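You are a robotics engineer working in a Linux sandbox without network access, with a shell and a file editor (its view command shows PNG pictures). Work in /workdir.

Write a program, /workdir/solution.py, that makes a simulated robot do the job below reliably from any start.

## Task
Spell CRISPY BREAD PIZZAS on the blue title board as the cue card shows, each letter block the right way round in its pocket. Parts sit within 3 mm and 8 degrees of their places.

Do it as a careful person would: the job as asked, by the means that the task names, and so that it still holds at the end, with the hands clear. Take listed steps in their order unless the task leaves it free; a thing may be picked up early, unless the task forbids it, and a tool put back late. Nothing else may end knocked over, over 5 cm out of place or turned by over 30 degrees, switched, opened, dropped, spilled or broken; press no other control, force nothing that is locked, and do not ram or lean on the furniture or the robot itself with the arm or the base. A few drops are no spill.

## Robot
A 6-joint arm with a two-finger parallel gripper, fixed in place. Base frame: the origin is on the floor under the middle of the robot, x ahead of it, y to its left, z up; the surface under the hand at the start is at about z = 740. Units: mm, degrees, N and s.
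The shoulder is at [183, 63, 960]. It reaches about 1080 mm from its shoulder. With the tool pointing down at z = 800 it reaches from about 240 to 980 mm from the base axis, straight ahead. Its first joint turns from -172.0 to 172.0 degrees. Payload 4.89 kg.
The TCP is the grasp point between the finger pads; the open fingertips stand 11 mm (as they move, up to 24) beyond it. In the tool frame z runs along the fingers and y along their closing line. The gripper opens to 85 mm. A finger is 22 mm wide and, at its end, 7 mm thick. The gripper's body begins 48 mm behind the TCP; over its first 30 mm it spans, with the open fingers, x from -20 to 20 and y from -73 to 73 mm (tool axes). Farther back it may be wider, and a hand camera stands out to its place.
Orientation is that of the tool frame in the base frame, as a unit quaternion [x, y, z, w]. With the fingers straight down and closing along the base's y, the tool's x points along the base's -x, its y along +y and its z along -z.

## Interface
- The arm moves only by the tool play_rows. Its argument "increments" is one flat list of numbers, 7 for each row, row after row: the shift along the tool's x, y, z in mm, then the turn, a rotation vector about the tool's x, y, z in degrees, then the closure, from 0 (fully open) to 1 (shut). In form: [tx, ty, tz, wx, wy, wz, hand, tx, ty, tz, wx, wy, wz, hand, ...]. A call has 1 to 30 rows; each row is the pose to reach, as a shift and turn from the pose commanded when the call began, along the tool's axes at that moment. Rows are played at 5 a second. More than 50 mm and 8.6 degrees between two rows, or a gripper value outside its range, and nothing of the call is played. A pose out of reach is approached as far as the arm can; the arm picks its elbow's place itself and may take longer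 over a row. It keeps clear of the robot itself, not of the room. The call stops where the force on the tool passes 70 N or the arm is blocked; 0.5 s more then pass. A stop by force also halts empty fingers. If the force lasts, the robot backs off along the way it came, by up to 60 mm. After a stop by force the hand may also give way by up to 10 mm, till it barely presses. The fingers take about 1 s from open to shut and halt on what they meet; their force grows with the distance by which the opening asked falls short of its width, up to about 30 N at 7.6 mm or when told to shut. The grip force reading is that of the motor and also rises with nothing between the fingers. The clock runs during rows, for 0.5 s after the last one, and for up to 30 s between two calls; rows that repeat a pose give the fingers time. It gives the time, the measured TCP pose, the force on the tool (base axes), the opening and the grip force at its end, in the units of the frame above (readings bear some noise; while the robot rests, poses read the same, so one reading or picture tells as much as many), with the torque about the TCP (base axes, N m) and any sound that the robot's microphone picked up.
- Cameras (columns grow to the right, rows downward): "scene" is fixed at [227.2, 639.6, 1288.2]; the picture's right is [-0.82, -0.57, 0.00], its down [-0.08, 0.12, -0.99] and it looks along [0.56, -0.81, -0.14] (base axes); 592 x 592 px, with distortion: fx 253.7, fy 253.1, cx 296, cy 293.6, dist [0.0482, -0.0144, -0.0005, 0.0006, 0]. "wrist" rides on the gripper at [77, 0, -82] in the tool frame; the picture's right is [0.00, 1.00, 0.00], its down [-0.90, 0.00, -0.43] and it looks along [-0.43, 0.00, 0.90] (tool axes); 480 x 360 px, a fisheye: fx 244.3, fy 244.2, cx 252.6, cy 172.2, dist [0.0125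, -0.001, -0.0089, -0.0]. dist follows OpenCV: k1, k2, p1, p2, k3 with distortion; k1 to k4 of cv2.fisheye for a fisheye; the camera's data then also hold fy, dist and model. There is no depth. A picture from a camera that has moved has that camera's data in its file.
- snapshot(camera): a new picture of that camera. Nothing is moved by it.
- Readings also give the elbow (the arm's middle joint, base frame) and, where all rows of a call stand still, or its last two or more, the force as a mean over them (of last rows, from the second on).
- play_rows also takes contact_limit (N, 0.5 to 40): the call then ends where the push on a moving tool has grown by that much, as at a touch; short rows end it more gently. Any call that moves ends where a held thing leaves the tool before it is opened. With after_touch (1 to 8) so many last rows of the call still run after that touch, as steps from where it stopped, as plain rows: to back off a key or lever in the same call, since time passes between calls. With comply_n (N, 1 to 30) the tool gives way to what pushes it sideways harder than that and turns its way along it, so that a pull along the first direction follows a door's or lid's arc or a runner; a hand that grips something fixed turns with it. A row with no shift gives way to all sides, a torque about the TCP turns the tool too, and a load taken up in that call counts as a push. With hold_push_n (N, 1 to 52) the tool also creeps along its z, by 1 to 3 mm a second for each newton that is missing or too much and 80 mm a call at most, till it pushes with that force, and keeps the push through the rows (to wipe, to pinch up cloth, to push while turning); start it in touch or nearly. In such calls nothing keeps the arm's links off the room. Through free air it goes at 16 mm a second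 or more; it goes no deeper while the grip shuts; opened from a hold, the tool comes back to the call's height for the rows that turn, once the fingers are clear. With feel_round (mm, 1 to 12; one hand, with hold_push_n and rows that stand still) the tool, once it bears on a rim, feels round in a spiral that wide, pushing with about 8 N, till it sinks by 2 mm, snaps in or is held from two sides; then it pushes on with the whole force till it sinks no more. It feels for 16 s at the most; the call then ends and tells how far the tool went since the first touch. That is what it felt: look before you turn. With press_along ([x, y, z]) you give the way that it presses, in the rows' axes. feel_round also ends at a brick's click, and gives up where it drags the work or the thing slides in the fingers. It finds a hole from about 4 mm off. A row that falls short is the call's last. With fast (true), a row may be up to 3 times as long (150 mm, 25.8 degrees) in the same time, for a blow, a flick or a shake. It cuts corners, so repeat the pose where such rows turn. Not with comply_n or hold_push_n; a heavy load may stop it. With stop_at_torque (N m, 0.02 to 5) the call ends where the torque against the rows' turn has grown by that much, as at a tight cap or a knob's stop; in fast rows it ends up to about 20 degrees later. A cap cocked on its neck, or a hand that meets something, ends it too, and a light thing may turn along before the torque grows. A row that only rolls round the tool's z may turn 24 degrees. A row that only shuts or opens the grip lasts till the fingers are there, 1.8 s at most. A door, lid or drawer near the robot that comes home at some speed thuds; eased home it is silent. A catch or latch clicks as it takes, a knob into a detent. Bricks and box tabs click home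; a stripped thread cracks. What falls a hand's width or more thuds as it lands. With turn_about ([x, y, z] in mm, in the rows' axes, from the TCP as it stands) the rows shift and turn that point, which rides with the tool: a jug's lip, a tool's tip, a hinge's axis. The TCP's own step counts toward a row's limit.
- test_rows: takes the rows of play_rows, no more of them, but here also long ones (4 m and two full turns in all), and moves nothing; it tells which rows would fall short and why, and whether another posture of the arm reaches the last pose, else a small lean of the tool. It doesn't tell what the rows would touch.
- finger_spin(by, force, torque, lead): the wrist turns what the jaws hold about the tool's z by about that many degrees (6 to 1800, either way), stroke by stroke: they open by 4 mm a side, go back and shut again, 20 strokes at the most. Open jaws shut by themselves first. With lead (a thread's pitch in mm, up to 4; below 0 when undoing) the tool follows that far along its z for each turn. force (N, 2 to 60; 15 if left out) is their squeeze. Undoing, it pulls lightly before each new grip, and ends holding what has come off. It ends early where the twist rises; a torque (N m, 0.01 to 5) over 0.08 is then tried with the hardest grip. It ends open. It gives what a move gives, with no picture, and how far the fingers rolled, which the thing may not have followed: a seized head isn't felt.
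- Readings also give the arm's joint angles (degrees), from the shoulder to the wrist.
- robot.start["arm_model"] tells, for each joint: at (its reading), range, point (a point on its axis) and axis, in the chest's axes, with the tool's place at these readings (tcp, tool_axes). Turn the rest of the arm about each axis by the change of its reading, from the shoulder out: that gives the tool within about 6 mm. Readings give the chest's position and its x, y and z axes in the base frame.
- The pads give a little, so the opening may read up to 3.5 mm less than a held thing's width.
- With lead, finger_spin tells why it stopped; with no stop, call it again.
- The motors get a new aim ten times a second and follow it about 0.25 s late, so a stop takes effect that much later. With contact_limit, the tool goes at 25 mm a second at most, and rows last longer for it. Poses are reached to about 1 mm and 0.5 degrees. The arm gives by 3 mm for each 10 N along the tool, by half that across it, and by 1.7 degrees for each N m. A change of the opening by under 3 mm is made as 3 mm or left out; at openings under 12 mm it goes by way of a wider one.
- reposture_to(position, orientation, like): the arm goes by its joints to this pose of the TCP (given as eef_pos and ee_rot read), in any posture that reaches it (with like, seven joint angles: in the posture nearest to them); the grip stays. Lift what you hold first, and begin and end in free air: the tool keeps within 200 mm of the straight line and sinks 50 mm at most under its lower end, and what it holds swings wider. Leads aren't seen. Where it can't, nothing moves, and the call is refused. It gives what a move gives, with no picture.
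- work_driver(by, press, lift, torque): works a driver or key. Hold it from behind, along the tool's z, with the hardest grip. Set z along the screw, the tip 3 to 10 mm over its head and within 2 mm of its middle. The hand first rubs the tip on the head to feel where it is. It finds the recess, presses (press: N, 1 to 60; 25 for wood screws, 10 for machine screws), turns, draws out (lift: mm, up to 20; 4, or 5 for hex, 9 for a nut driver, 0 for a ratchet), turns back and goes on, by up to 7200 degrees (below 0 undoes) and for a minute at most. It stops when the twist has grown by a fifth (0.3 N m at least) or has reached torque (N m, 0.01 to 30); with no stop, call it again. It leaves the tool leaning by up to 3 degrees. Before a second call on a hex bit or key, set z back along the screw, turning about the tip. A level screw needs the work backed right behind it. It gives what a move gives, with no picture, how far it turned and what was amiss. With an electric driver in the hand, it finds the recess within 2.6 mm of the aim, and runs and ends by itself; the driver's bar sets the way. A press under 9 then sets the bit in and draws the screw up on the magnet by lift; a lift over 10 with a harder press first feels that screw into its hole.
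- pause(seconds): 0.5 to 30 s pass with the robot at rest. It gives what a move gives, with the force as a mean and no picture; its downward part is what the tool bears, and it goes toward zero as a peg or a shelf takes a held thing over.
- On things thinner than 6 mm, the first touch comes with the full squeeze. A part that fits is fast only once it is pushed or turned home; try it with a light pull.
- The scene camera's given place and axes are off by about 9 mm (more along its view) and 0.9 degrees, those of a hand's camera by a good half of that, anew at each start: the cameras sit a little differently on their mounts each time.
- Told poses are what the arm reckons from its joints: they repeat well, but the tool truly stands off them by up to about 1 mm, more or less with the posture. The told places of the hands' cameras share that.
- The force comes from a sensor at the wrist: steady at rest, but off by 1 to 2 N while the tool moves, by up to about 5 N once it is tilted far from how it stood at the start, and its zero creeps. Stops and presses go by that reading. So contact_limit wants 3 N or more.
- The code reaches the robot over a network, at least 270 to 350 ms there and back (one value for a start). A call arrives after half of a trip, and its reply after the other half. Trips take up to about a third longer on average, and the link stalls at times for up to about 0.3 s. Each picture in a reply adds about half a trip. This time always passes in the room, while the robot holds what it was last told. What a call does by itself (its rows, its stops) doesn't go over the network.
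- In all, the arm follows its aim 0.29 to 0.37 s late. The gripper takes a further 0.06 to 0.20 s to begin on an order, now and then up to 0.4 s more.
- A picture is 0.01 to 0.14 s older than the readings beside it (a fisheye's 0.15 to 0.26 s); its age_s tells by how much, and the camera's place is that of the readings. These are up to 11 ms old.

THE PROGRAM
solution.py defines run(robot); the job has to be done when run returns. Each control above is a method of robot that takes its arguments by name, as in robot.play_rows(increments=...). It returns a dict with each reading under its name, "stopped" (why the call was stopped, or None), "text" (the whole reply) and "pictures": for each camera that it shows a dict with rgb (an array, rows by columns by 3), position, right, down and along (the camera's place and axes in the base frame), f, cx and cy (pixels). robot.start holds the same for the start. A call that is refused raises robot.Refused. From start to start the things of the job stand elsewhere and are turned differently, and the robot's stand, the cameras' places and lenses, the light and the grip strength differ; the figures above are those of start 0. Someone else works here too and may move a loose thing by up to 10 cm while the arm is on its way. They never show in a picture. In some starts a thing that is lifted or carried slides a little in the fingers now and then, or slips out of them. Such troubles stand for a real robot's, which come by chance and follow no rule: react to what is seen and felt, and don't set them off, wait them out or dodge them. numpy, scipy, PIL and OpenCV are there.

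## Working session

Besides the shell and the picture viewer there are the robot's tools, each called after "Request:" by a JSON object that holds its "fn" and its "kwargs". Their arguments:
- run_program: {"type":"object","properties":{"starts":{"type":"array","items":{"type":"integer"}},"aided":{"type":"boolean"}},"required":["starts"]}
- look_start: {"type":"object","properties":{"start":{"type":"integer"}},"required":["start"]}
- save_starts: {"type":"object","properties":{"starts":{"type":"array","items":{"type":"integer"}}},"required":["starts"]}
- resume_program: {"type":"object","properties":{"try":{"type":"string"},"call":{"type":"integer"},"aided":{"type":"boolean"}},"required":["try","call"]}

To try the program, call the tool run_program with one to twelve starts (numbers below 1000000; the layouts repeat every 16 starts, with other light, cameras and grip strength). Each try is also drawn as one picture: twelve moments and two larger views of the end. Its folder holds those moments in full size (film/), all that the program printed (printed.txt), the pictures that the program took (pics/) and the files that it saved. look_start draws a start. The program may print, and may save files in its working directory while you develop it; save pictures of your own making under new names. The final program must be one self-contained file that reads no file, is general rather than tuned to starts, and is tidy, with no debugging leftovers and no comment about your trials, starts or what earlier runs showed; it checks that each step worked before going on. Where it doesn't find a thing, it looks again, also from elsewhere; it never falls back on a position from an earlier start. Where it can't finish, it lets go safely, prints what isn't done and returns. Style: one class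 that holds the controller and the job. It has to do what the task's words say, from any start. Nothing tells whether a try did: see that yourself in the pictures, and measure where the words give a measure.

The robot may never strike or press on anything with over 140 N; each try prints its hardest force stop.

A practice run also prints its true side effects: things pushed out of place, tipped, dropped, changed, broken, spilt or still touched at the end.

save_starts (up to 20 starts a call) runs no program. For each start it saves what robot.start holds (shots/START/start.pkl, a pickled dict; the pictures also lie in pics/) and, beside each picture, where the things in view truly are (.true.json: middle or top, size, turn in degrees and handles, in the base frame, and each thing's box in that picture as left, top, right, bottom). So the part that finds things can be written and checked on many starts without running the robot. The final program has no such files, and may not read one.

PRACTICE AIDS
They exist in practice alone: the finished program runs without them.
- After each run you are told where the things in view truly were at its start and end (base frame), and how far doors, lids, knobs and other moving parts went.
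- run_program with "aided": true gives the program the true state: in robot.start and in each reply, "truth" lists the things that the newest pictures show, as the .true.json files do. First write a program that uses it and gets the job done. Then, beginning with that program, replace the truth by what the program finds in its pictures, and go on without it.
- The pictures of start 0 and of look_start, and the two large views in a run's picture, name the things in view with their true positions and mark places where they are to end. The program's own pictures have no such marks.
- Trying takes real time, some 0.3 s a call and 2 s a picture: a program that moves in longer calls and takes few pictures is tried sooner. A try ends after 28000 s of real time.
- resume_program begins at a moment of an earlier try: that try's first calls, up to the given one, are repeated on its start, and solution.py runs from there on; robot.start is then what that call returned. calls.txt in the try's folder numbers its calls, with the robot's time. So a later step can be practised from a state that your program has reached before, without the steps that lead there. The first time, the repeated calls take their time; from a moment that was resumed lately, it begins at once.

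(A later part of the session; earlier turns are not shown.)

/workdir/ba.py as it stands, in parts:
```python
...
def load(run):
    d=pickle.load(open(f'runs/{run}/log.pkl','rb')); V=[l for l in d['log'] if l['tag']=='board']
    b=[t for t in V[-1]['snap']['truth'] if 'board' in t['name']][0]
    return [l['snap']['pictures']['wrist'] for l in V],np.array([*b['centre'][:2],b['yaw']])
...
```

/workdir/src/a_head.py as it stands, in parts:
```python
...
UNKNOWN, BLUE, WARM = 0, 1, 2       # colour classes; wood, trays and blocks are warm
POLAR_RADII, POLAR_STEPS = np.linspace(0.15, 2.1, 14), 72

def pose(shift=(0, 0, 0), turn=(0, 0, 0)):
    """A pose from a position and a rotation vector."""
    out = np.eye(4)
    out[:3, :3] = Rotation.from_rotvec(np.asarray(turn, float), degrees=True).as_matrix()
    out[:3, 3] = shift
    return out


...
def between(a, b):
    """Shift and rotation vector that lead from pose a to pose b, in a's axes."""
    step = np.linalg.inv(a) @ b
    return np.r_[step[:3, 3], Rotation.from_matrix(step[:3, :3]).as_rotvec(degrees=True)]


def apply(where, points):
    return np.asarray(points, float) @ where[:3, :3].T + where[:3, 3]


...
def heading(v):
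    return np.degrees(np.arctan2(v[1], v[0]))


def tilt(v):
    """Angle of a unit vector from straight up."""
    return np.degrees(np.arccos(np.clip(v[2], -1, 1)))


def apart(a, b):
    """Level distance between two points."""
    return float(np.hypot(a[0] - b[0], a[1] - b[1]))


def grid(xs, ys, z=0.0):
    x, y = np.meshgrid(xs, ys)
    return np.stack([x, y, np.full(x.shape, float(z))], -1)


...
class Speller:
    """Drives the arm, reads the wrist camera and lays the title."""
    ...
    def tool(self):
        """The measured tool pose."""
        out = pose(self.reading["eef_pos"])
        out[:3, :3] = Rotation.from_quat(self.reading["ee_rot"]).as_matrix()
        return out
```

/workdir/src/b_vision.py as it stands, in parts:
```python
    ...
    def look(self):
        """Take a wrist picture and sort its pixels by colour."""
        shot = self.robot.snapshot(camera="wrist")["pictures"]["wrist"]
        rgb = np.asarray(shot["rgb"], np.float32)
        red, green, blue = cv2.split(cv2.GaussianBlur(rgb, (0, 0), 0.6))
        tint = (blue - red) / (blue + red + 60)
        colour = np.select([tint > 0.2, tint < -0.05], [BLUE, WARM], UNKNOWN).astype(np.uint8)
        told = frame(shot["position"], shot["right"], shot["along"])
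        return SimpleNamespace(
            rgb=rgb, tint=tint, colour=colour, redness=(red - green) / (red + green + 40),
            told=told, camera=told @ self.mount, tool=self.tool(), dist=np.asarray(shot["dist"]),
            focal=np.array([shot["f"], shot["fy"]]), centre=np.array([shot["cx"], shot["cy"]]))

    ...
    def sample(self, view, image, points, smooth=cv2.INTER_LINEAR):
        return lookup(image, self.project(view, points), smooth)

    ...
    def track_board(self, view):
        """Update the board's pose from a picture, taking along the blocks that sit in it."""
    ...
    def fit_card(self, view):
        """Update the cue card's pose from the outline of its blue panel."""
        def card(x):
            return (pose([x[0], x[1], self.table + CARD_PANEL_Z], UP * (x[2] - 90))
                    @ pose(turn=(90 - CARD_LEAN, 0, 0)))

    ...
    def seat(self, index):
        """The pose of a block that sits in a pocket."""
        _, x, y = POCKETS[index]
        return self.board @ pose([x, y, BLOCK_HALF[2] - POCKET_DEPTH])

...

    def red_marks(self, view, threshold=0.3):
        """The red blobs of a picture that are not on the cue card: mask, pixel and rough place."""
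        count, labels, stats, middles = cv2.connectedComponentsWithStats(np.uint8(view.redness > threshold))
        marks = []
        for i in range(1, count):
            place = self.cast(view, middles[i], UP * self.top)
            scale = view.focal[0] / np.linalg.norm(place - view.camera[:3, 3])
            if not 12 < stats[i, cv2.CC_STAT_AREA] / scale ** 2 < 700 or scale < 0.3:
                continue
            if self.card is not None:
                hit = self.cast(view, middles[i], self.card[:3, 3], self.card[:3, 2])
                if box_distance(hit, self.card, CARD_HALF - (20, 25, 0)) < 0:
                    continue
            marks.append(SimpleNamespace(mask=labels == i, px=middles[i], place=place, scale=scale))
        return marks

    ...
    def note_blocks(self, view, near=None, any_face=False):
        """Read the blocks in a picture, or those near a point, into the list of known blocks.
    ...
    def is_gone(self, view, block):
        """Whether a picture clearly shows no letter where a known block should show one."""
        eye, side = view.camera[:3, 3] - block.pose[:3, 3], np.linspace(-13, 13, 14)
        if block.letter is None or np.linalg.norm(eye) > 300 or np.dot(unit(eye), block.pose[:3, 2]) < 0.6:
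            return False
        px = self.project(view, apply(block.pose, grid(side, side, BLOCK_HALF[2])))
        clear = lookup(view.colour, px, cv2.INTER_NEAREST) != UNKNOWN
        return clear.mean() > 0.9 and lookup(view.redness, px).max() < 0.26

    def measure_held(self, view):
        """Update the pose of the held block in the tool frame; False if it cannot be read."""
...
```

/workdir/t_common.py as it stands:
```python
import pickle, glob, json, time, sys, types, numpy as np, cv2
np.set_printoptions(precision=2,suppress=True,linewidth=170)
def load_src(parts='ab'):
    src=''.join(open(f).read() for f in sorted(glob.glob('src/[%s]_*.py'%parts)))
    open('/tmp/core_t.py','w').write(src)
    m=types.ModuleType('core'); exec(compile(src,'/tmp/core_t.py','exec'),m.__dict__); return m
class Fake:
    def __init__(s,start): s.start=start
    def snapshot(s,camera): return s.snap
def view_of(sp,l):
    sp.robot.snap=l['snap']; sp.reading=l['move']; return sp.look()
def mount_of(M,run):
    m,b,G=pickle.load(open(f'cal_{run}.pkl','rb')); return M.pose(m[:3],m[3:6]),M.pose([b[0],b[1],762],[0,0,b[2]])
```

View /workdir/start0/pics/000_scene.png

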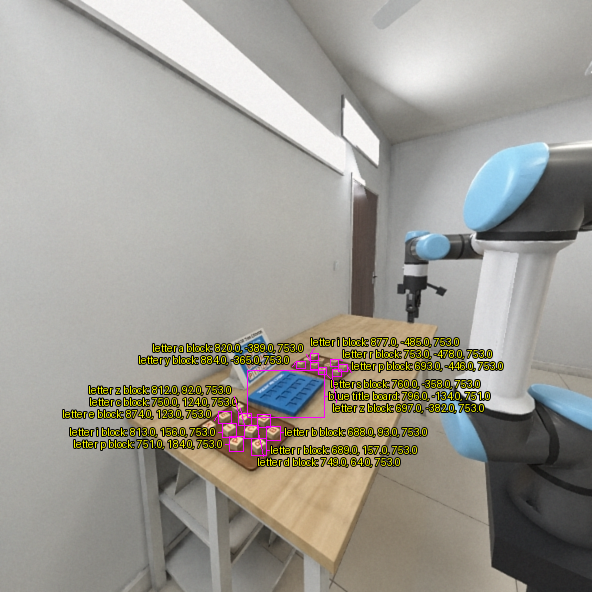

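View /workdir/start0/pics/000_wrist.png

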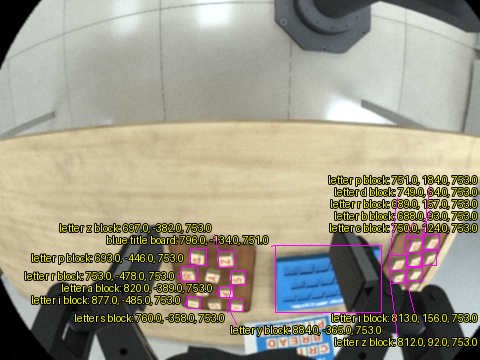

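```bash
cd /workdir && cat > t2.py <<'E'
from t_common import *
M=load_src()
L=pickle.load(open('runs/004_start1/log.pkl','rb'))
print([ (l['tag'], np.round(l['move']['eef_pos']).tolist()) for l in L['log']])
ims=[l['snap']['pictures']['wrist']['rgb'][...,::-1] for l in L['log']]
print(len(ims))
ims=ims[:12]
while len(ims)%4: ims.append(ims[0]*0)
cv2.imwrite('m.png',np.vstack([np.hstack(ims[i*4:i*4+4]) for i in range(len(ims)//4)]))
print(L['log'][0]['snap']['truth'][:3])
E
python3 t2.py; cat ba2.py | head -80
```

```text
[('over', [599.0, -121.0, 1100.0]), ('board', [628.0, -184.0, 929.0]), ('board', [659.0, -183.0, 879.0]), ('board', [658.0, -184.0, 840.0]), ('board', [658.0, -184.0, 880.0]), ('board', [658.0, -214.0, 810.0]), ('board', [618.0, -143.0, 800.0]), ('tray', [668.0, 88.0, 900.0]), ('near', [648.0, 87.0, 815.0]), ('near', [728.0, 87.0, 815.0]), ('near', [688.0, 127.0, 815.0]), ('near', [687.0, 47.0, 815.0]), ('tray', [687.0, -457.0, 900.0]), ('near', [666.0, -457.0, 815.0]), ('near', [747.0, -456.0, 815.0]), ('near', [706.0, -417.0, 815.0]), ('near', [706.0, -496.0, 814.0])]
17
[{'name': 'blue title board', 'centre': [659.0, -183.0, 751.0], 'size': [256.0, 210.0, 22.0], 'yaw': -86.0, 'tilt': 0, 'foot_top_z': [740.0, 762.0]}, {'name': 'letter c block', 'centre': [632.0, 86.0, 753.0], 'size': [30.0, 30.0, 18.0], 'yaw': -164.0, 'tilt': 0, 'foot_top_z': [744.0, 762.0]}, {'name': 'letter r block', 'centre': [642.0, -521.0, 753.0], 'size': [30.0, 30.0, 18.0], 'yaw': -175.0, 'tilt': 0, 'foot_top_z': [744.0, 762.0]}]
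from ba import *
for run in ('004_start1','004_start3','004_start12','004_start7'):
    pics,b0=load(run); G=dict(G0); m=np.zeros(9); b=b0.copy(); P=model(G)[0]
    for w in (6,6,5,4,3,2.5,2,2):
        O=[measure(p,m,b,G,w) for p in pics]
        def f(x):
            return np.concatenate([resid(p,x[:9],x[9:12],P,o) for p,o in zip(pics,O)]+[x[:3]/20,x[3:6]/2,x[6:9]*.1])
        s=least_squares(f,np.r_[m,b],loss='cauchy',f_scale=max(.3,w/3-.5),max_nfev=30); m=s.x[:9];b=s.x[9:12]
    print(run,'m',m,'b-true',b-b0)
    print('   ',[(len(o['idx']),round(float(np.median(abs(resid(p,m,b,P,o)))),2)) for p,o in zip(pics,O)])
    pickle.dump((m,b,G),open(f'cal_{run}.pkl','wb'))
    rr=[];
    for p,o in zip(pics,O):
        q,C,Rc=cam(p,m)
        def f(x):
            X=P[o['idx']]@Rz(b[2]+x[3]).T+[b[0]+x[0],b[1]+x[1],x[2]]
            return ((o['px']-proj(q,X,C,Rc))*o['n']).sum(1)
        s=least_squares(f,np.zeros(4),loss='cauchy',f_scale=.3); print('      view',s.x,round(float(np.median(abs(s.fun))),2))
        rr.append(np.c_[o['slope'],o['K'],s.fun])
    rr=np.vstack(rr)
    for k in (0,1): print('   bias by slope',k,[(a,round(float(np.median(rr[(rr[:,1]==k)&(rr[:,0]>a)&(rr[:,0]<a+.25),2])),2)) for a in np.arange(-1.25,.7,.25).tolist() if ((rr[:,1]==k)&(rr[:,0]>a)&(rr[:,0]<a+.25)).sum()>10])
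im=[]
for run in ('004_start1','004_start3','004_start12'):
    d=pickle.load(open(f'runs/{run}/log.pkl','rb')); im.append(d['log'][0]['snap']['pictures']['wrist']['rgb'])
s=pickle.load(open('shots/1/start.pkl','rb'))['pictures']['scene']['rgb'][60:300,60:430]
s2=pickle.load(open('shots/5/start.pkl','rb'))['pictures']['scene']['rgb'][60:300,30:240]
s3=pickle.load(open('shots/2/start.pkl','rb'))['pictures']['scene']['rgb'][160:400,130:370]
lo=np.hstack([s,s2,s3]); lo=cv2.resize(lo,(1440,int(240*1440/lo.shape[1])),interpolation=cv2.INTER_CUBIC)
cv2.imwrite('m.png',np.vstack([np.hstack(im),lo])[:,:,::-1])
```

View /workdir/m.png

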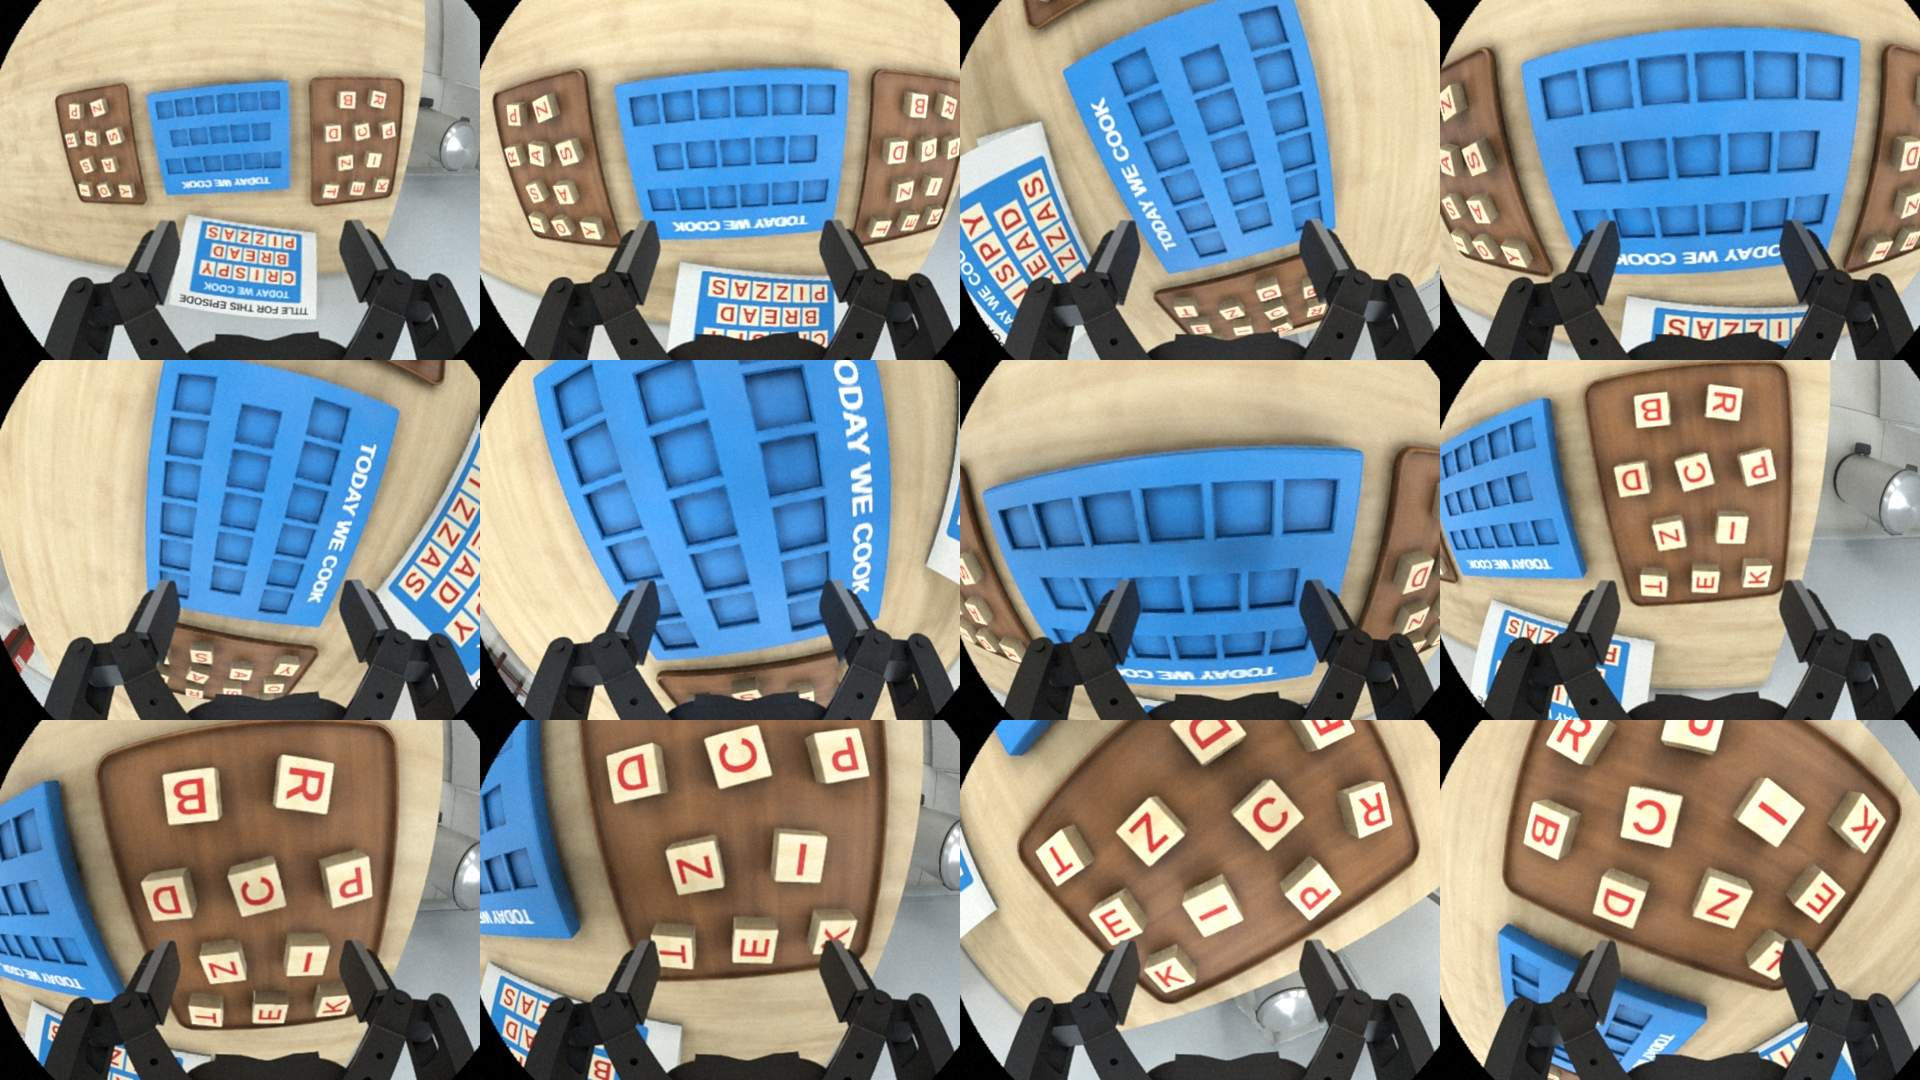

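```bash
cd /workdir && cat > t2.py <<'E'
from t_common import *
M=load_src(); ims=[]
pics=[pickle.load(open(f'shots/{i}/start.pkl','rb'))['pictures']['wrist']['rgb'] for i in (0,2,5,8,11,14)]
for r in ('004_start1','004_start3','004_start12','004_start7'):
    L=pickle.load(open(f'runs/{r}/log.pkl','rb'))['log']
    pics+= [L[0]['snap']['pictures']['wrist']['rgb'],L[7]['snap']['pictures']['wrist']['rgb']]
L=pickle.load(open('runs/005_start1/log.pkl','rb'))['log']
pics+=[L[i]['snap']['pictures']['wrist']['rgb'] for i in (7,9)]
for p in pics:
    r,g,b=cv2.split(cv2.GaussianBlur(np.float32(p),(0,0),.6))
    m=(r-2*g+b)/(r+50)
    m=np.where(r>b,m,0)
    im=(np.uint8(p)[...,::-1]*.5).astype(np.uint8)
    im[m>.15]=(0,255,0); im[m>.22]=(0,255,255); im[m>.3]=(0,0,255); im[m>.45]=(255,255,255)
    ims.append(im)
cv2.imwrite('m.png',np.vstack([np.hstack(ims[i*4:i*4+4]) for i in range(4)]))
E
python3 t2.py
```

```text
(no output)
```

View /workdir/m.png

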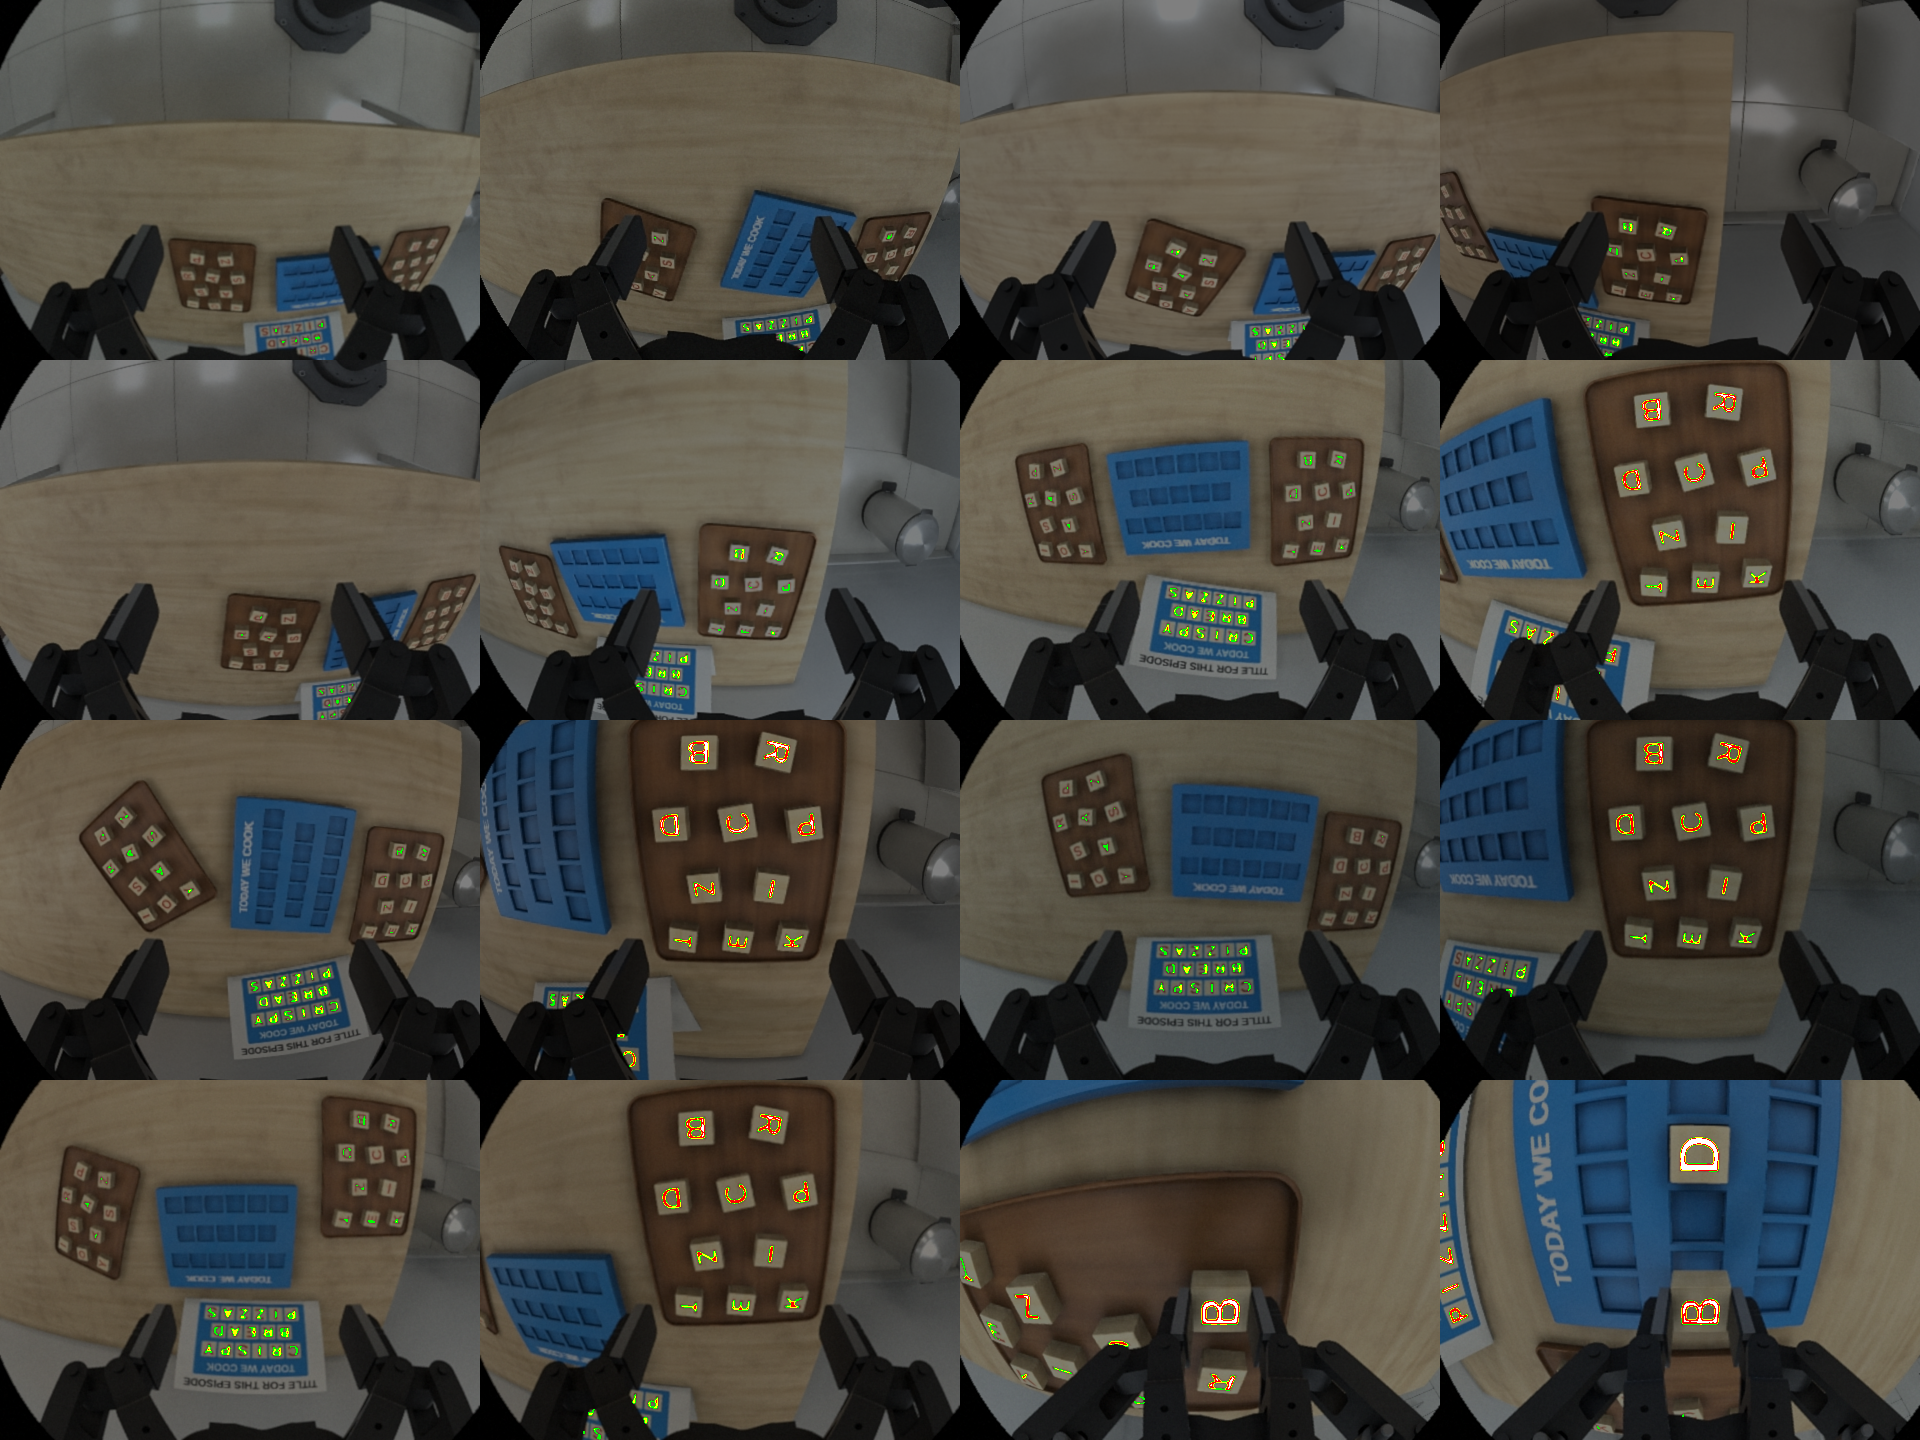

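```bash
cd /workdir && python3 - <<'E'
import re
s=open('src/b_vision.py').read()
s=s.replace('''rgb=rgb, tint=tint, colour=colour, redness=(red - green) / (red + green + 40),''','''rgb=rgb, colour=colour, redness=(red - 2 * green + blue) / (red + 50) * (red > blue),''')
s=s.replace('threshold=0.3','threshold=INK').replace('.max() < 0.26','.max() < 0.7 * INK')
open('src/b_vision.py','w').write(s)
s=open('src/a_head.py').read()
s=s.replace('POLAR_RADII, POLAR_STEPS','INK = 0.15          # redness from which a pixel belongs to a letter\nPOLAR_RADII, POLAR_STEPS',1)
open('src/a_head.py','w').write(s)
E
cat > t3.py <<'E'
from t_common import *
M=load_src()
allerr=[]
for r in ('004_start1','004_start3','004_start12','004_start7'):
    D=pickle.load(open(f'runs/{r}/log.pkl','rb')); sp=M.Speller(Fake(D['start'])); sp.mount,sp.board=mount_of(M,r)
    v=view_of(sp,D['log'][0]); t=time.time(); ok=sp.fit_card(v); print(r,'card',ok,None if not ok else (sp.card[:3,3],M.heading(sp.card[:3,2])),time.time()-t)
    for l in D['log']:
        if l['tag'] not in('tray','near'): continue
        v=view_of(sp,l); sp.blocks=[]; t=time.time(); R=sp.note_blocks(v); t=time.time()-t
        T=[x for x in l['snap']['truth'] if 'letter' in x['name']]
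        out=[]
        for b in R:
            c=[x for x in T if M.apart(x['centre'],b.pose[:3,3])<12]
            if not c: out.append(b.letter+'?'); continue
            x=c[0]; e=b.pose[:3,3]-x['centre']; dy=(M.heading(b.pose[:3,0])-x['yaw']+180)%360-180
            allerr.append((l['tag']=='near',*e,dy,M.tilt(b.pose[:3,2]),b.match))
            bad=x['name'][7].upper()!=b.letter or abs(dy)>4 or abs(e).max()>1.8 or M.tilt(b.pose[:3,2])>1
            out.append(b.letter+('' if not bad else '!(%s %s %.0f t%.0f)'%(x['name'][7],e,dy,M.tilt(b.pose[:3,2]))))
        print(' ',l['tag'],len(sp.red_marks(v)),'%.1fs'%t,' '.join(out))
A=np.array(allerr)
for k in (0,1):
    B=A[A[:,0]==k][:,1:]; B=B[abs(B[:,3])<20]; print(k,len(B),B.mean(0),B.std(0),B[:,-1].min())
E
python3 t3.py
python3 - <<'E'
import pickle,cv2,numpy as np
ims=[pickle.load(open(f'/workdir/shots/{i}/start.pkl','rb'))['pictures'][c]['rgb'][...,::-1] for c in ('wrist','scene') for i in (15,13,9,6)]
cv2.imwrite('/workdir/m.png',np.vstack([np.hstack(ims[:4]),np.hstack([cv2.resize(i,(480,480)) for i in ims[4:]])]))
E
```

```text
004_start1 card True (array([ 893.74, -131.78,  823.  ]), np.float64(169.39994001122668)) 0.03842520713806152
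  tray 10 0.1s R B P C D!(d [-0.58 -1.83 -0.  ] -1 t0) I Z K? E T?
  near 10 0.1s R B P C D I Z K? E T?
  near 8 0.1s P C D I Z E T?
  near 10 0.1s R C Z T? P I E K?
  near 10 0.1s C I K? B E D Z
  tray 10 0.1s P Z R A? S A S? O? Y I
  near 10 0.1s P Z R S A? A S? O? Y I
  near 8 0.1s R S A S? O? Y I!(i [-0.89 -0.69 -0.  ] 180 t0)
  near 10 0.1s A? S? Z I S A O? Y
  near 10 0.1s A? A P Y R S? O? I
004_start3 card True (array([968.83, -33.44, 823.  ]), np.float64(-167.2406773784551)) 0.03761744499206543
  tray 10 0.1s B R C P!(p [ 0.86  1.55 -3.99] -1 t0) D!(d [ 0.72 -0.67 -4.  ] -0 t0) I!(i [ 2.2   0.46 -4.  ] -0 t0) Z!(z [ 1.44 -0.66 -4.  ] 0 t0) K? T? E
  near 10 0.1s R B C P D I Z K? T? E
  near 8 0.1s D P I Z!(z [ 1.16 -0.91 -3.98] 0 t0) K? E
  near 8 0.1s C Z R T? P E I K?
  near 8 0.1s C B I K? D Z E T?
  tray 10 0.1s Z P S A? R A S? Y O? I
  near 9 0.1s P S A? R A S? O? I
  near 7 0.1s R A S? Y O? I
  near 9 0.1s A? S S? A I O? Y
  near 10 0.1s A Z A? O? P S? R I
004_start12 card True (array([ 883.07, -137.32,  823.  ]), np.float64(-177.99279145889426)) 0.035878896713256836
  tray 10 0.1s B R!(r [-2.25 -1.81  0.  ] 0 t0) D C!(c [-2.02 -1.31  0.  ] 1 t0) P I!(i [-2.59 -0.74 -0.  ] 0 t0) Z!(z [-0.31 -1.12 -4.  ] 1 t0) E!(e [-2.81 -1.21 -0.  ] -1 t0) K? T?
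  near 10 0.1s R B P D C I Z K? T? E!(e [-2.15 -1.01 -0.01] -1 t0)
  near 8 0.1s D P I Z E
  near 8 0.1s C Z R!(r [-1.09 -2.13 -0.01] 0 t0) T? P E I K?
  near 9 0.1s C B I K? D Z E T?
  tray 10 0.1s Z!(z [-2.43 -0.91  0.  ] 0 t0) P!(p [-2.8  -2.55 -3.99] -0 t0) S!(s [-2.03 -0.73 -0.  ] 1 t0) A? R!(r [-2.04 -1.5   0.  ] -0 t0) A!(a [-2.01 -0.62 -0.  ] 0 t0) S? Y!(y [-2.86 -0.9  -0.  ] 0 t0) O? I!(i [ 0.65 -1.23 -4.  ] -1 t0)
  near 10 0.1s Z P S A? R A S? Y!(y [-2.76 -0.66 -0.  ] 0 t0) O? I!(i [-2.04  0.51 -0.01] 1 t0)
  near 9 0.1s A S? Y!(y [-1.9  -0.76 -0.01] 0 t0) O?
  near 8 0.1s A? Z S? I S A O? Y
  near 9 0.1s A A? Y P!(p [-1.82 -1.07 -0.01] -0 t0) R O? S? I
004_start7 card True (array([ 879.9 , -123.68,  823.  ]), np.float64(178.29806959548074)) 0.036724090576171875
  tray 10 0.1s R B P C D I Z K? E T?
  near 10 0.1s R B P C D I Z K? T? E
  near 8 0.1s C P D I Z E T?
  near 10 0.1s C R Z T? P E I K?
  near 10 0.1s C I B K? D Z E T?
  tray 10 0.1s P Z R A? S S? A I O? Y
  near 9 0.1s P Z R A? S S? A O? Y
  near 7 0.1s S S? A I O? Y
  near 11 0.1s I P S? A? O? Z A S Y
  near 10 0.1s P A? A R Y S? O? I
0 60 [-0.61 -0.57 -0.47  0.07  0.    0.97] [1.08 0.73 1.28 0.45 0.   0.01] 0.9265219210305367
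1 181 [-0.25 -0.24 -0.03  0.05  0.    0.99] [0.76 0.69 0.29 0.42 0.   0.01] 0.9243528843519543
```

View /workdir/m.png

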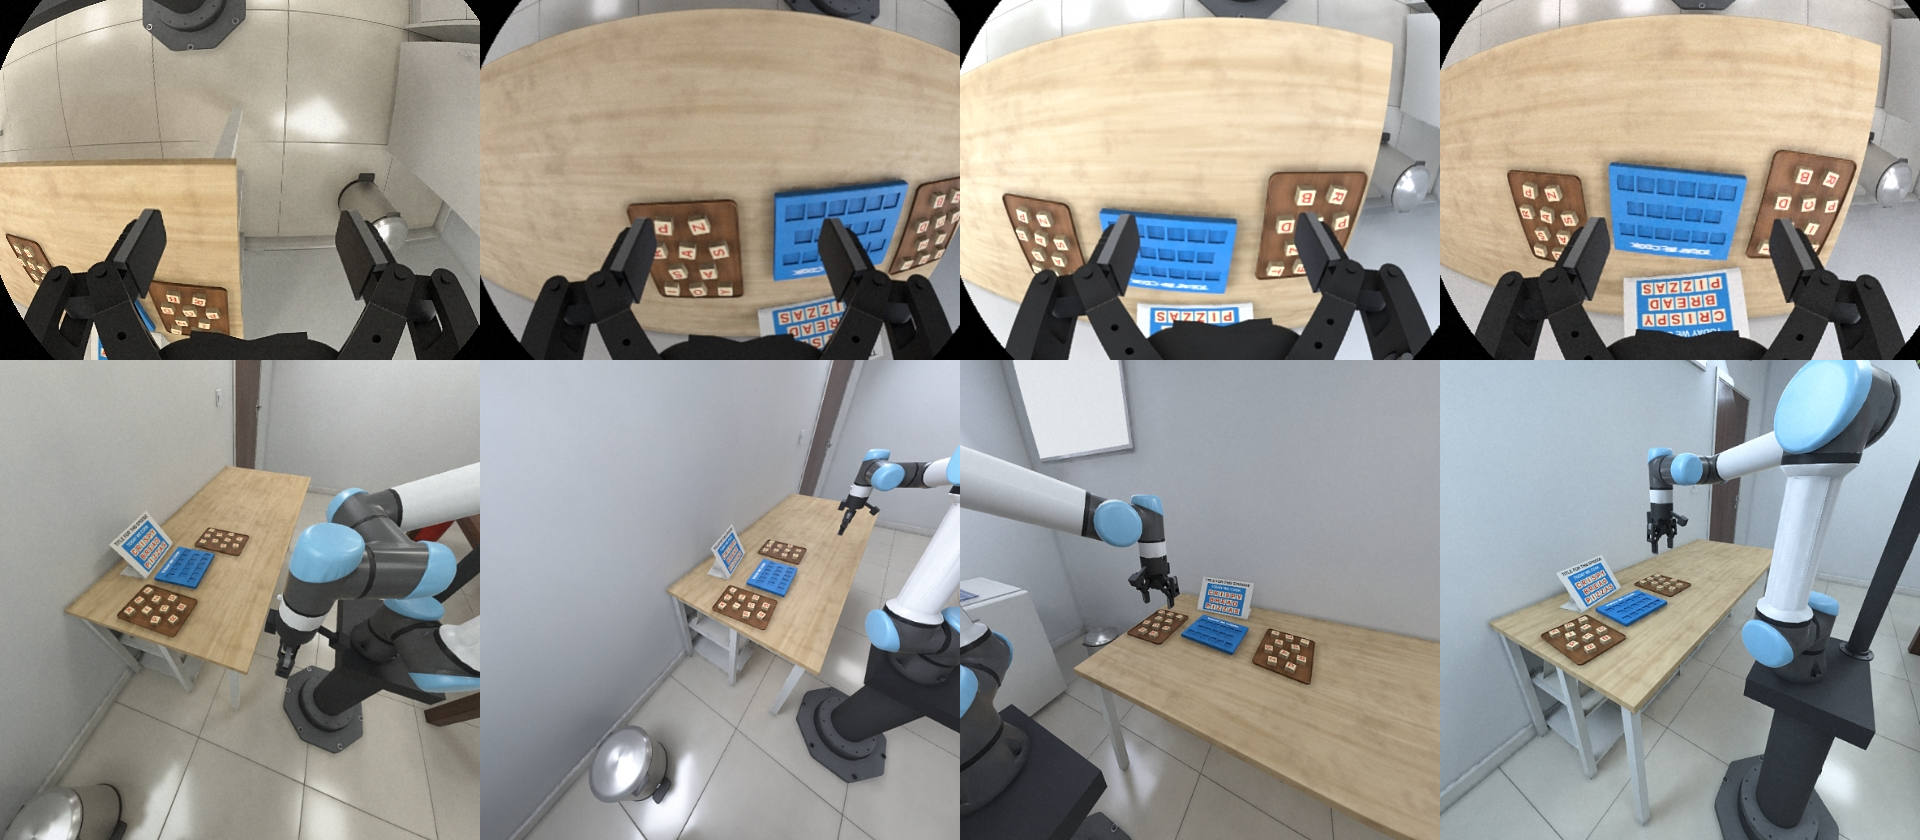

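```bash
cd /workdir && cat > t4.py <<'E'
from t_common import *
M=load_src()
for i in range(16):
    st=pickle.load(open(f'shots/{i}/start.pkl','rb')); sp=M.Speller(Fake(st)); v=view_of(sp,dict(snap=st,move=st))
    T=json.load(open(f'shots/{i}/pics/000_scene.true.json'))['things']; b=np.array(T[0]['centre'])
    r,g,bl=cv2.split(cv2.GaussianBlur(v.rgb,(0,0),1)); tint=(bl-r)/(bl+r+60); red=(r-2*g+bl)/(r+50)
    P=M.grid(np.arange(b[0]-330,b[0]-200,6),np.arange(b[1]-400,b[1]+200,6),740)
    ok=sp.sample(v,r,P)>70
    B=np.array([t['centre'] for t in T[1:]]); Q=[(p+q)/2 for p in B for q in B if 50<np.linalg.norm(p-q)<75]; Q=np.array(Q); Q[:,2]=744
    ok2=(sp.sample(v,r,Q)>45)&(sp.sample(v,tint,Q)<-.1)
    pc=lambda im,P,ok:np.percentile(sp.sample(v,im,P)[ok],[5,50,95])
    print(i,'table',pc(tint,P,ok),pc(red,P,ok),'tray',pc(tint,Q,ok2),pc(red,Q,ok2),'floor',np.median(tint[5:15,100:140]).round(2))
rows=[]
def grain(sp,v,where):
    side=(np.arange(52)-25.5)*.5
    face=sp.sample(v,v.rgb,M.apply(where,M.grid(side,side,9)))
    m=face[:,np.r_[0:6,46:52]].mean(1); y=m[:,0]/(m[:,2]+1)
    return y[15:23].mean()/y[29:37].mean()-1
for r in ('004_start1','004_start3','004_start12','004_start7'):
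    D=pickle.load(open(f'runs/{r}/log.pkl','rb')); sp=M.Speller(Fake(D['start'])); sp.mount,sp.board=mount_of(M,r)
    for l in D['log']:
        if l['tag'] not in('tray','near'): continue
        v=view_of(sp,l); sp.blocks=[]
        for b in sp.note_blocks(v):
            if b.letter in 'ISZ':
                c=[x for x in l['snap']['truth'] if M.apart(x['centre'],b.pose[:3,3])<12]
                if not c: continue
                dy=(M.heading(b.pose[:3,0])-c[0]['yaw']+180)%360-180
                rows.append((round(np.linalg.norm(b.pose[:3,3]-v.camera[:3,3])),b.letter,r[9:],round(float(grain(sp,v,b.pose))*(1 if abs(dy)<90 else -1)*100,1)))
print(sorted(rows))
E
python3 t4.py
cat > t5.py <<'E'
from t_common import *
from types import SimpleNamespace as NS
M=load_src()
D=pickle.load(open('runs/005_start1/log.pkl','rb')); sp=M.Speller(Fake(D['start'])); sp.mount,sp.board=mount_of(M,'004_start1')
for l in D['log']:
    v=view_of(sp,l); sp.held=None
    t=[x for x in l['snap']['truth'] if x['name'][7] in 'bd']
    s=''
    if l['tag'] in('held0','held1','hover','seat') and l['move']['finger_gap']>25:
        sp.held=NS(letter='B',pose=M.pose([0,0,23],[0,180,0])@M.pose(turn=[0,0,0]))
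        ok=sp.measure_held(v); s=(ok,sp.held.letter,M.between(M.pose([0,0,23],[0,180,0]),sp.held.pose),(v.tool@sp.held.pose)[:3,3])
    else: s=[(b.letter,b.pose[:3,3],round(M.heading(b.pose[:3,0]),1),round(M.tilt(b.pose[:3,2]),1)) for b in sp.note_blocks(v) if b.letter in 'BD']
    print(l['tag'],l['move']['eef_pos'],s,[(x['name'][7],x['centre'],x['yaw']) for x in t])
    if l['tag'] in('hover','seat','post'): print('    board',sp.track_board(v),sp.board[:3,3],M.heading(sp.board[:3,0]),sp.seat(6)[:3,3])
E
python3 t5.py
```

```text
0 table [-0.13 -0.11 -0.09] [-0.09 -0.08 -0.07] tray [-0.24 -0.19 -0.11] [-0.02  0.02  0.08] floor 0.01
1 table [-0.13 -0.12 -0.11] [-0.09 -0.08 -0.06] tray [-0.24 -0.22 -0.17] [0.01 0.04 0.06] floor -0.11
2 table [-0.14 -0.12 -0.1 ] [-0.08 -0.07 -0.06] tray [-0.23 -0.17 -0.11] [-0.04  0.01  0.05] floor 0.0
3 table [-0.17 -0.15 -0.14] [-0.06 -0.05 -0.04] tray [-0.23 -0.21 -0.13] [-0.05  0.06  0.07] floor -0.16
4 table [-0.12 -0.1  -0.09] [-0.04 -0.03 -0.03] tray [-0.24 -0.22 -0.1 ] [-0.02  0.05  0.08] floor 0.01
5 table [-0.12 -0.1  -0.08] [-0.06 -0.05 -0.04] tray [-0.24 -0.14 -0.11] [-0.04  0.01  0.05] floor 0.0
6 table [-0.15 -0.13 -0.12] [-0.04 -0.03 -0.02] tray [-0.24 -0.2  -0.17] [0.02 0.07 0.09] floor -0.02
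7 table [-0.17 -0.16 -0.15] [-0.06 -0.06 -0.04] tray [-0.24 -0.22 -0.15] [-0.03  0.05  0.07] floor -0.16
8 table [-0.17 -0.13 -0.1 ] [-0.05 -0.04  0.05] tray [-0.29 -0.26 -0.14] [-0.03  0.05  0.06] floor -0.05
9 table [-0.12 -0.1  -0.08] [-0.07 -0.05 -0.04] tray [-0.23 -0.21 -0.1 ] [-0.03  0.06  0.07] floor 0.0
10 table [-0.12 -0.11 -0.1 ] [-0.06 -0.06 -0.05] tray [-0.26 -0.19 -0.13] [-0.03  0.03  0.05] floor -0.02
11 table [-0.14 -0.12 -0.1 ] [-0.06 -0.05 -0.04] tray [-0.23 -0.15 -0.13] [-0.03  0.    0.05] floor 0.0
12 table [-0.12 -0.11 -0.09] [-0.09 -0.08 -0.07] tray [-0.24 -0.18 -0.11] [-0.05  0.01  0.03] floor -0.12
13 table [-0.13 -0.12 -0.09] [-0.04 -0.03 -0.02] tray [-0.24 -0.16 -0.13] [0.02 0.06 0.08] floor -0.01
14 table [-0.11 -0.1  -0.08] [-0.08 -0.07 -0.06] tray [-0.24 -0.21 -0.11] [-0.    0.04  0.05] floor -0.11
15 table [-0.25 -0.16 -0.14] [-0.07 -0.06  0.04] tray [-0.3  -0.26 -0.17] [-0.04  0.02  0.05] floor -0.05
[(139, 'Z', '3', 5.7), (140, 'S', '3', 5.5), (141, 'I', '3', 5.6), (142, 'I', '3', 4.3), (143, 'Z', '12', 5.9), (145, 'I', '12', 5.5), (146, 'Z', '12', 5.2), (146, 'Z', '3', 5.6), (148, 'I', '12', 5.1), (148, 'Z', '12', 5.5), (149, 'I', '3', 4.9), (149, 'Z', '3', 5.5), (150, 'Z', '1', 7.8), (150, 'Z', '7', 6.4), (151, 'I', '7', 6.0), (153, 'Z', '1', 9.6), (153, 'Z', '7', 5.1), (154, 'I', '1', 6.1), (154, 'I', '7', 4.7), (154, 'Z', '12', 5.3), (155, 'I', '12', 5.0), (155, 'S', '12', 5.2), (155, 'Z', '1', 6.3), (156, 'Z', '7', 5.7), (157, 'I', '1', 5.7), (157, 'S', '3', 6.2), (157, 'S', '7', 5.3), (160, 'S', '1', 7.7), (162, 'I', '7', 6.2), (162, 'S', '12', 5.7), (162, 'Z', '7', 5.0), (164, 'Z', '1', 10.1), (166, 'I', '1', 5.7), (167, 'S', '1', 5.7), (168, 'Z', '3', 5.9), (170, 'I', '7', 5.3), (170, 'S', '7', 5.3), (171, 'I', '3', 5.3), (173, 'I',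 '12', 5.6), (173, 'I', '3', 5.1), (173, 'S', '1', 6.5), (174, 'S', '7', 4.6), (175, 'Z', '12', 5.7), (177, 'I', '3', 5.0), (178, 'I', '1', 5.8), (179, 'Z', '3', 5.3), (180, 'I', '3', 5.2), (183, 'I', '7', 4.3), (183, 'Z', '1', 8.1), (184, 'I', '12', 5.0), (184, 'Z', '12', 5.0), (184, 'Z', '7', 6.1), (185, 'I', '1', -0.5), (186, 'I', '12', 3.9), (193, 'I', '7', 5.5), (193, 'Z', '7', 5.0), (195, 'I', '1', 5.2), (196, 'Z', '1', 4.5), (200, 'I', '1', 4.7), (200, 'I', '7', 4.1), (222, 'S', '3', 6.0), (224, 'Z', '3', 6.4), (228, 'I', '12', 4.1), (229, 'I', '3', 4.7), (229, 'Z', '12', 5.5), (232, 'S', '12', 6.1), (234, 'Z', '1', 7.0), (236, 'Z', '7', 6.2), (238, 'I', '1', 5.9), (240, 'S', '1', 7.0), (243, 'S', '7', 4.5), (245, 'I', '3', 4.7), (245, 'Z', '3', 5.5), (246, 'I', '12', 4.3), (251, 'Z', '12', 5.4), (253, 'I', '7', 5.9), (254, 'Z', '7', 5.5), (256, 'I', '1', 7.5), (257, 'Z', '1', 7.1), (275, 'I', '3', 5.9), (276, 'I', '7', 4.2), (281, 'I', '12', 4.4), (285, 'I', '1', 5.8)]
pre [638.0, 27.8, 815.1] [('D', array([638.64,  26.08, 753.  ]), np.float64(-83.8), np.float64(0.0))] [('b', [574.0, 48.0, 753.0], -87.0), ('d', [638.0, 27.0, 753.0], -83.0)]
held0 [638.1, 27.2, 776.4] (True, 'D', array([ -0.97,  -0.45,  -0.16,   0.22,   0.63, 179.15]), array([638.76,  26.27, 753.24])) [('b', [574.0, 48.0, 753.0], -87.0), ('d', [638.0, 27.0, 753.0], -83.0)]
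held1 [638.4, 27.2, 816.0] (True, 'D', array([ -0.79,  -0.29,  -0.34,  -0.4 ,   1.41, 179.16]), array([638.89,  26.43, 792.66])) [('b', [574.0, 48.0, 753.0], -87.0), ('d', [639.0, 27.0, 793.0], -83.0)]
hover [647.6, -259.3, 815.8] [('D', array([ 643.51, -183.75,  764.99]), np.float64(-87.0), np.float64(0.0))] [('b', [574.0, 48.0, 753.0], -87.0), ('d', [643.0, -183.0, 765.0], -87.0)]
    board True [ 659.81 -182.8   762.  ] -86.3340485267685 [ 638.99 -107.98  765.  ]
seat [648.1, -259.8, 783.8] [('D', array([ 643.16, -183.48,  764.99]), np.float64(-87.3), np.float64(0.0))] [('b', [574.0, 48.0, 753.0], -87.0), ('d', [643.0, -183.0, 765.0], -87.0)]
    board True [ 659.66 -182.87  762.  ] -86.36823796413758 [ 638.88 -108.04  765.  ]
post [647.1, -260.2, 815.9] [('D', array([ 643.25, -183.78,  764.99]), np.float64(-87.0), np.float64(0.0))] [('b', [574.0, 48.0, 753.0], -87.0), ('d', [643.0, -183.0, 765.0], -87.0)]
    board True [ 659.79 -183.1   762.  ] -86.3996371507418 [ 639.04 -108.26  765.  ]
pre [573.1, 47.7, 815.9] [('B', array([574.08,  47.72, 753.  ]), np.float64(-87.0), np.float64(0.0))] [('b', [574.0, 48.0, 753.0], -87.0), ('d', [643.0, -183.0, 765.0], -87.0)]
held0 [573.0, 47.6, 776.9] (True, 'B', array([  0.  ,  -0.59,  -0.92,   0.24,   1.74, 179.26]), array([573.62,  47.81, 752.98])) [('b', [573.0, 48.0, 753.0], -87.0), ('d', [643.0, -183.0, 765.0], -87.0)]
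held1 [572.8, 47.5, 817.0] (True, 'B', array([  0.4 ,  -0.72,  -0.35,   0.07,   1.67, 179.25]), array([573.52,  48.11, 793.66])) [('b', [573.0, 48.0, 793.0], -87.0), ('d', [643.0, -183.0, 765.0], -87.0)]
hover [637.0, -108.7, 816.3] (True, 'B', array([  0.42,  -0.47,  -0.83,   0.64,   1.29, 179.54]), array([ 637.41, -108.28,  792.47])) [('b', [637.0, -108.0, 793.0], -86.0), ('d', [643.0, -183.0, 765.0], -87.0)]
    board True [ 659.17 -183.45  762.  ] -86.33978113734396 [ 638.35 -108.63  765.  ]
seat [637.4, -108.5, 788.9] (True, 'B', array([   2.7 ,   -0.09,   -3.53,    3.75,    0.82, -179.9 ]), array([ 637.28, -105.84,  762.37])) [('b', [638.0, -108.0, 765.0], -86.0), ('d', [643.0, -183.0, 765.0], -87.0)]
    board True [ 659.07 -183.47  762.  ] -86.36348720260055 [ 638.28 -108.64  765.  ]
post [638.2, -108.9, 816.3] [('D', array([ 642.6 , -183.73,  765.  ]), np.float64(-87.0), np.float64(0.0)), ('B', array([ 637.84, -108.43,  764.99]), np.float64(-86.4), np.float64(0.0))] [('b', [638.0, -108.0, 765.0], -86.0), ('d', [643.0, -183.0, 765.0], -87.0)]
    board True [ 659.1  -183.37  762.  ] -86.4276445622748 [ 638.39 -108.51  765.  ]
```

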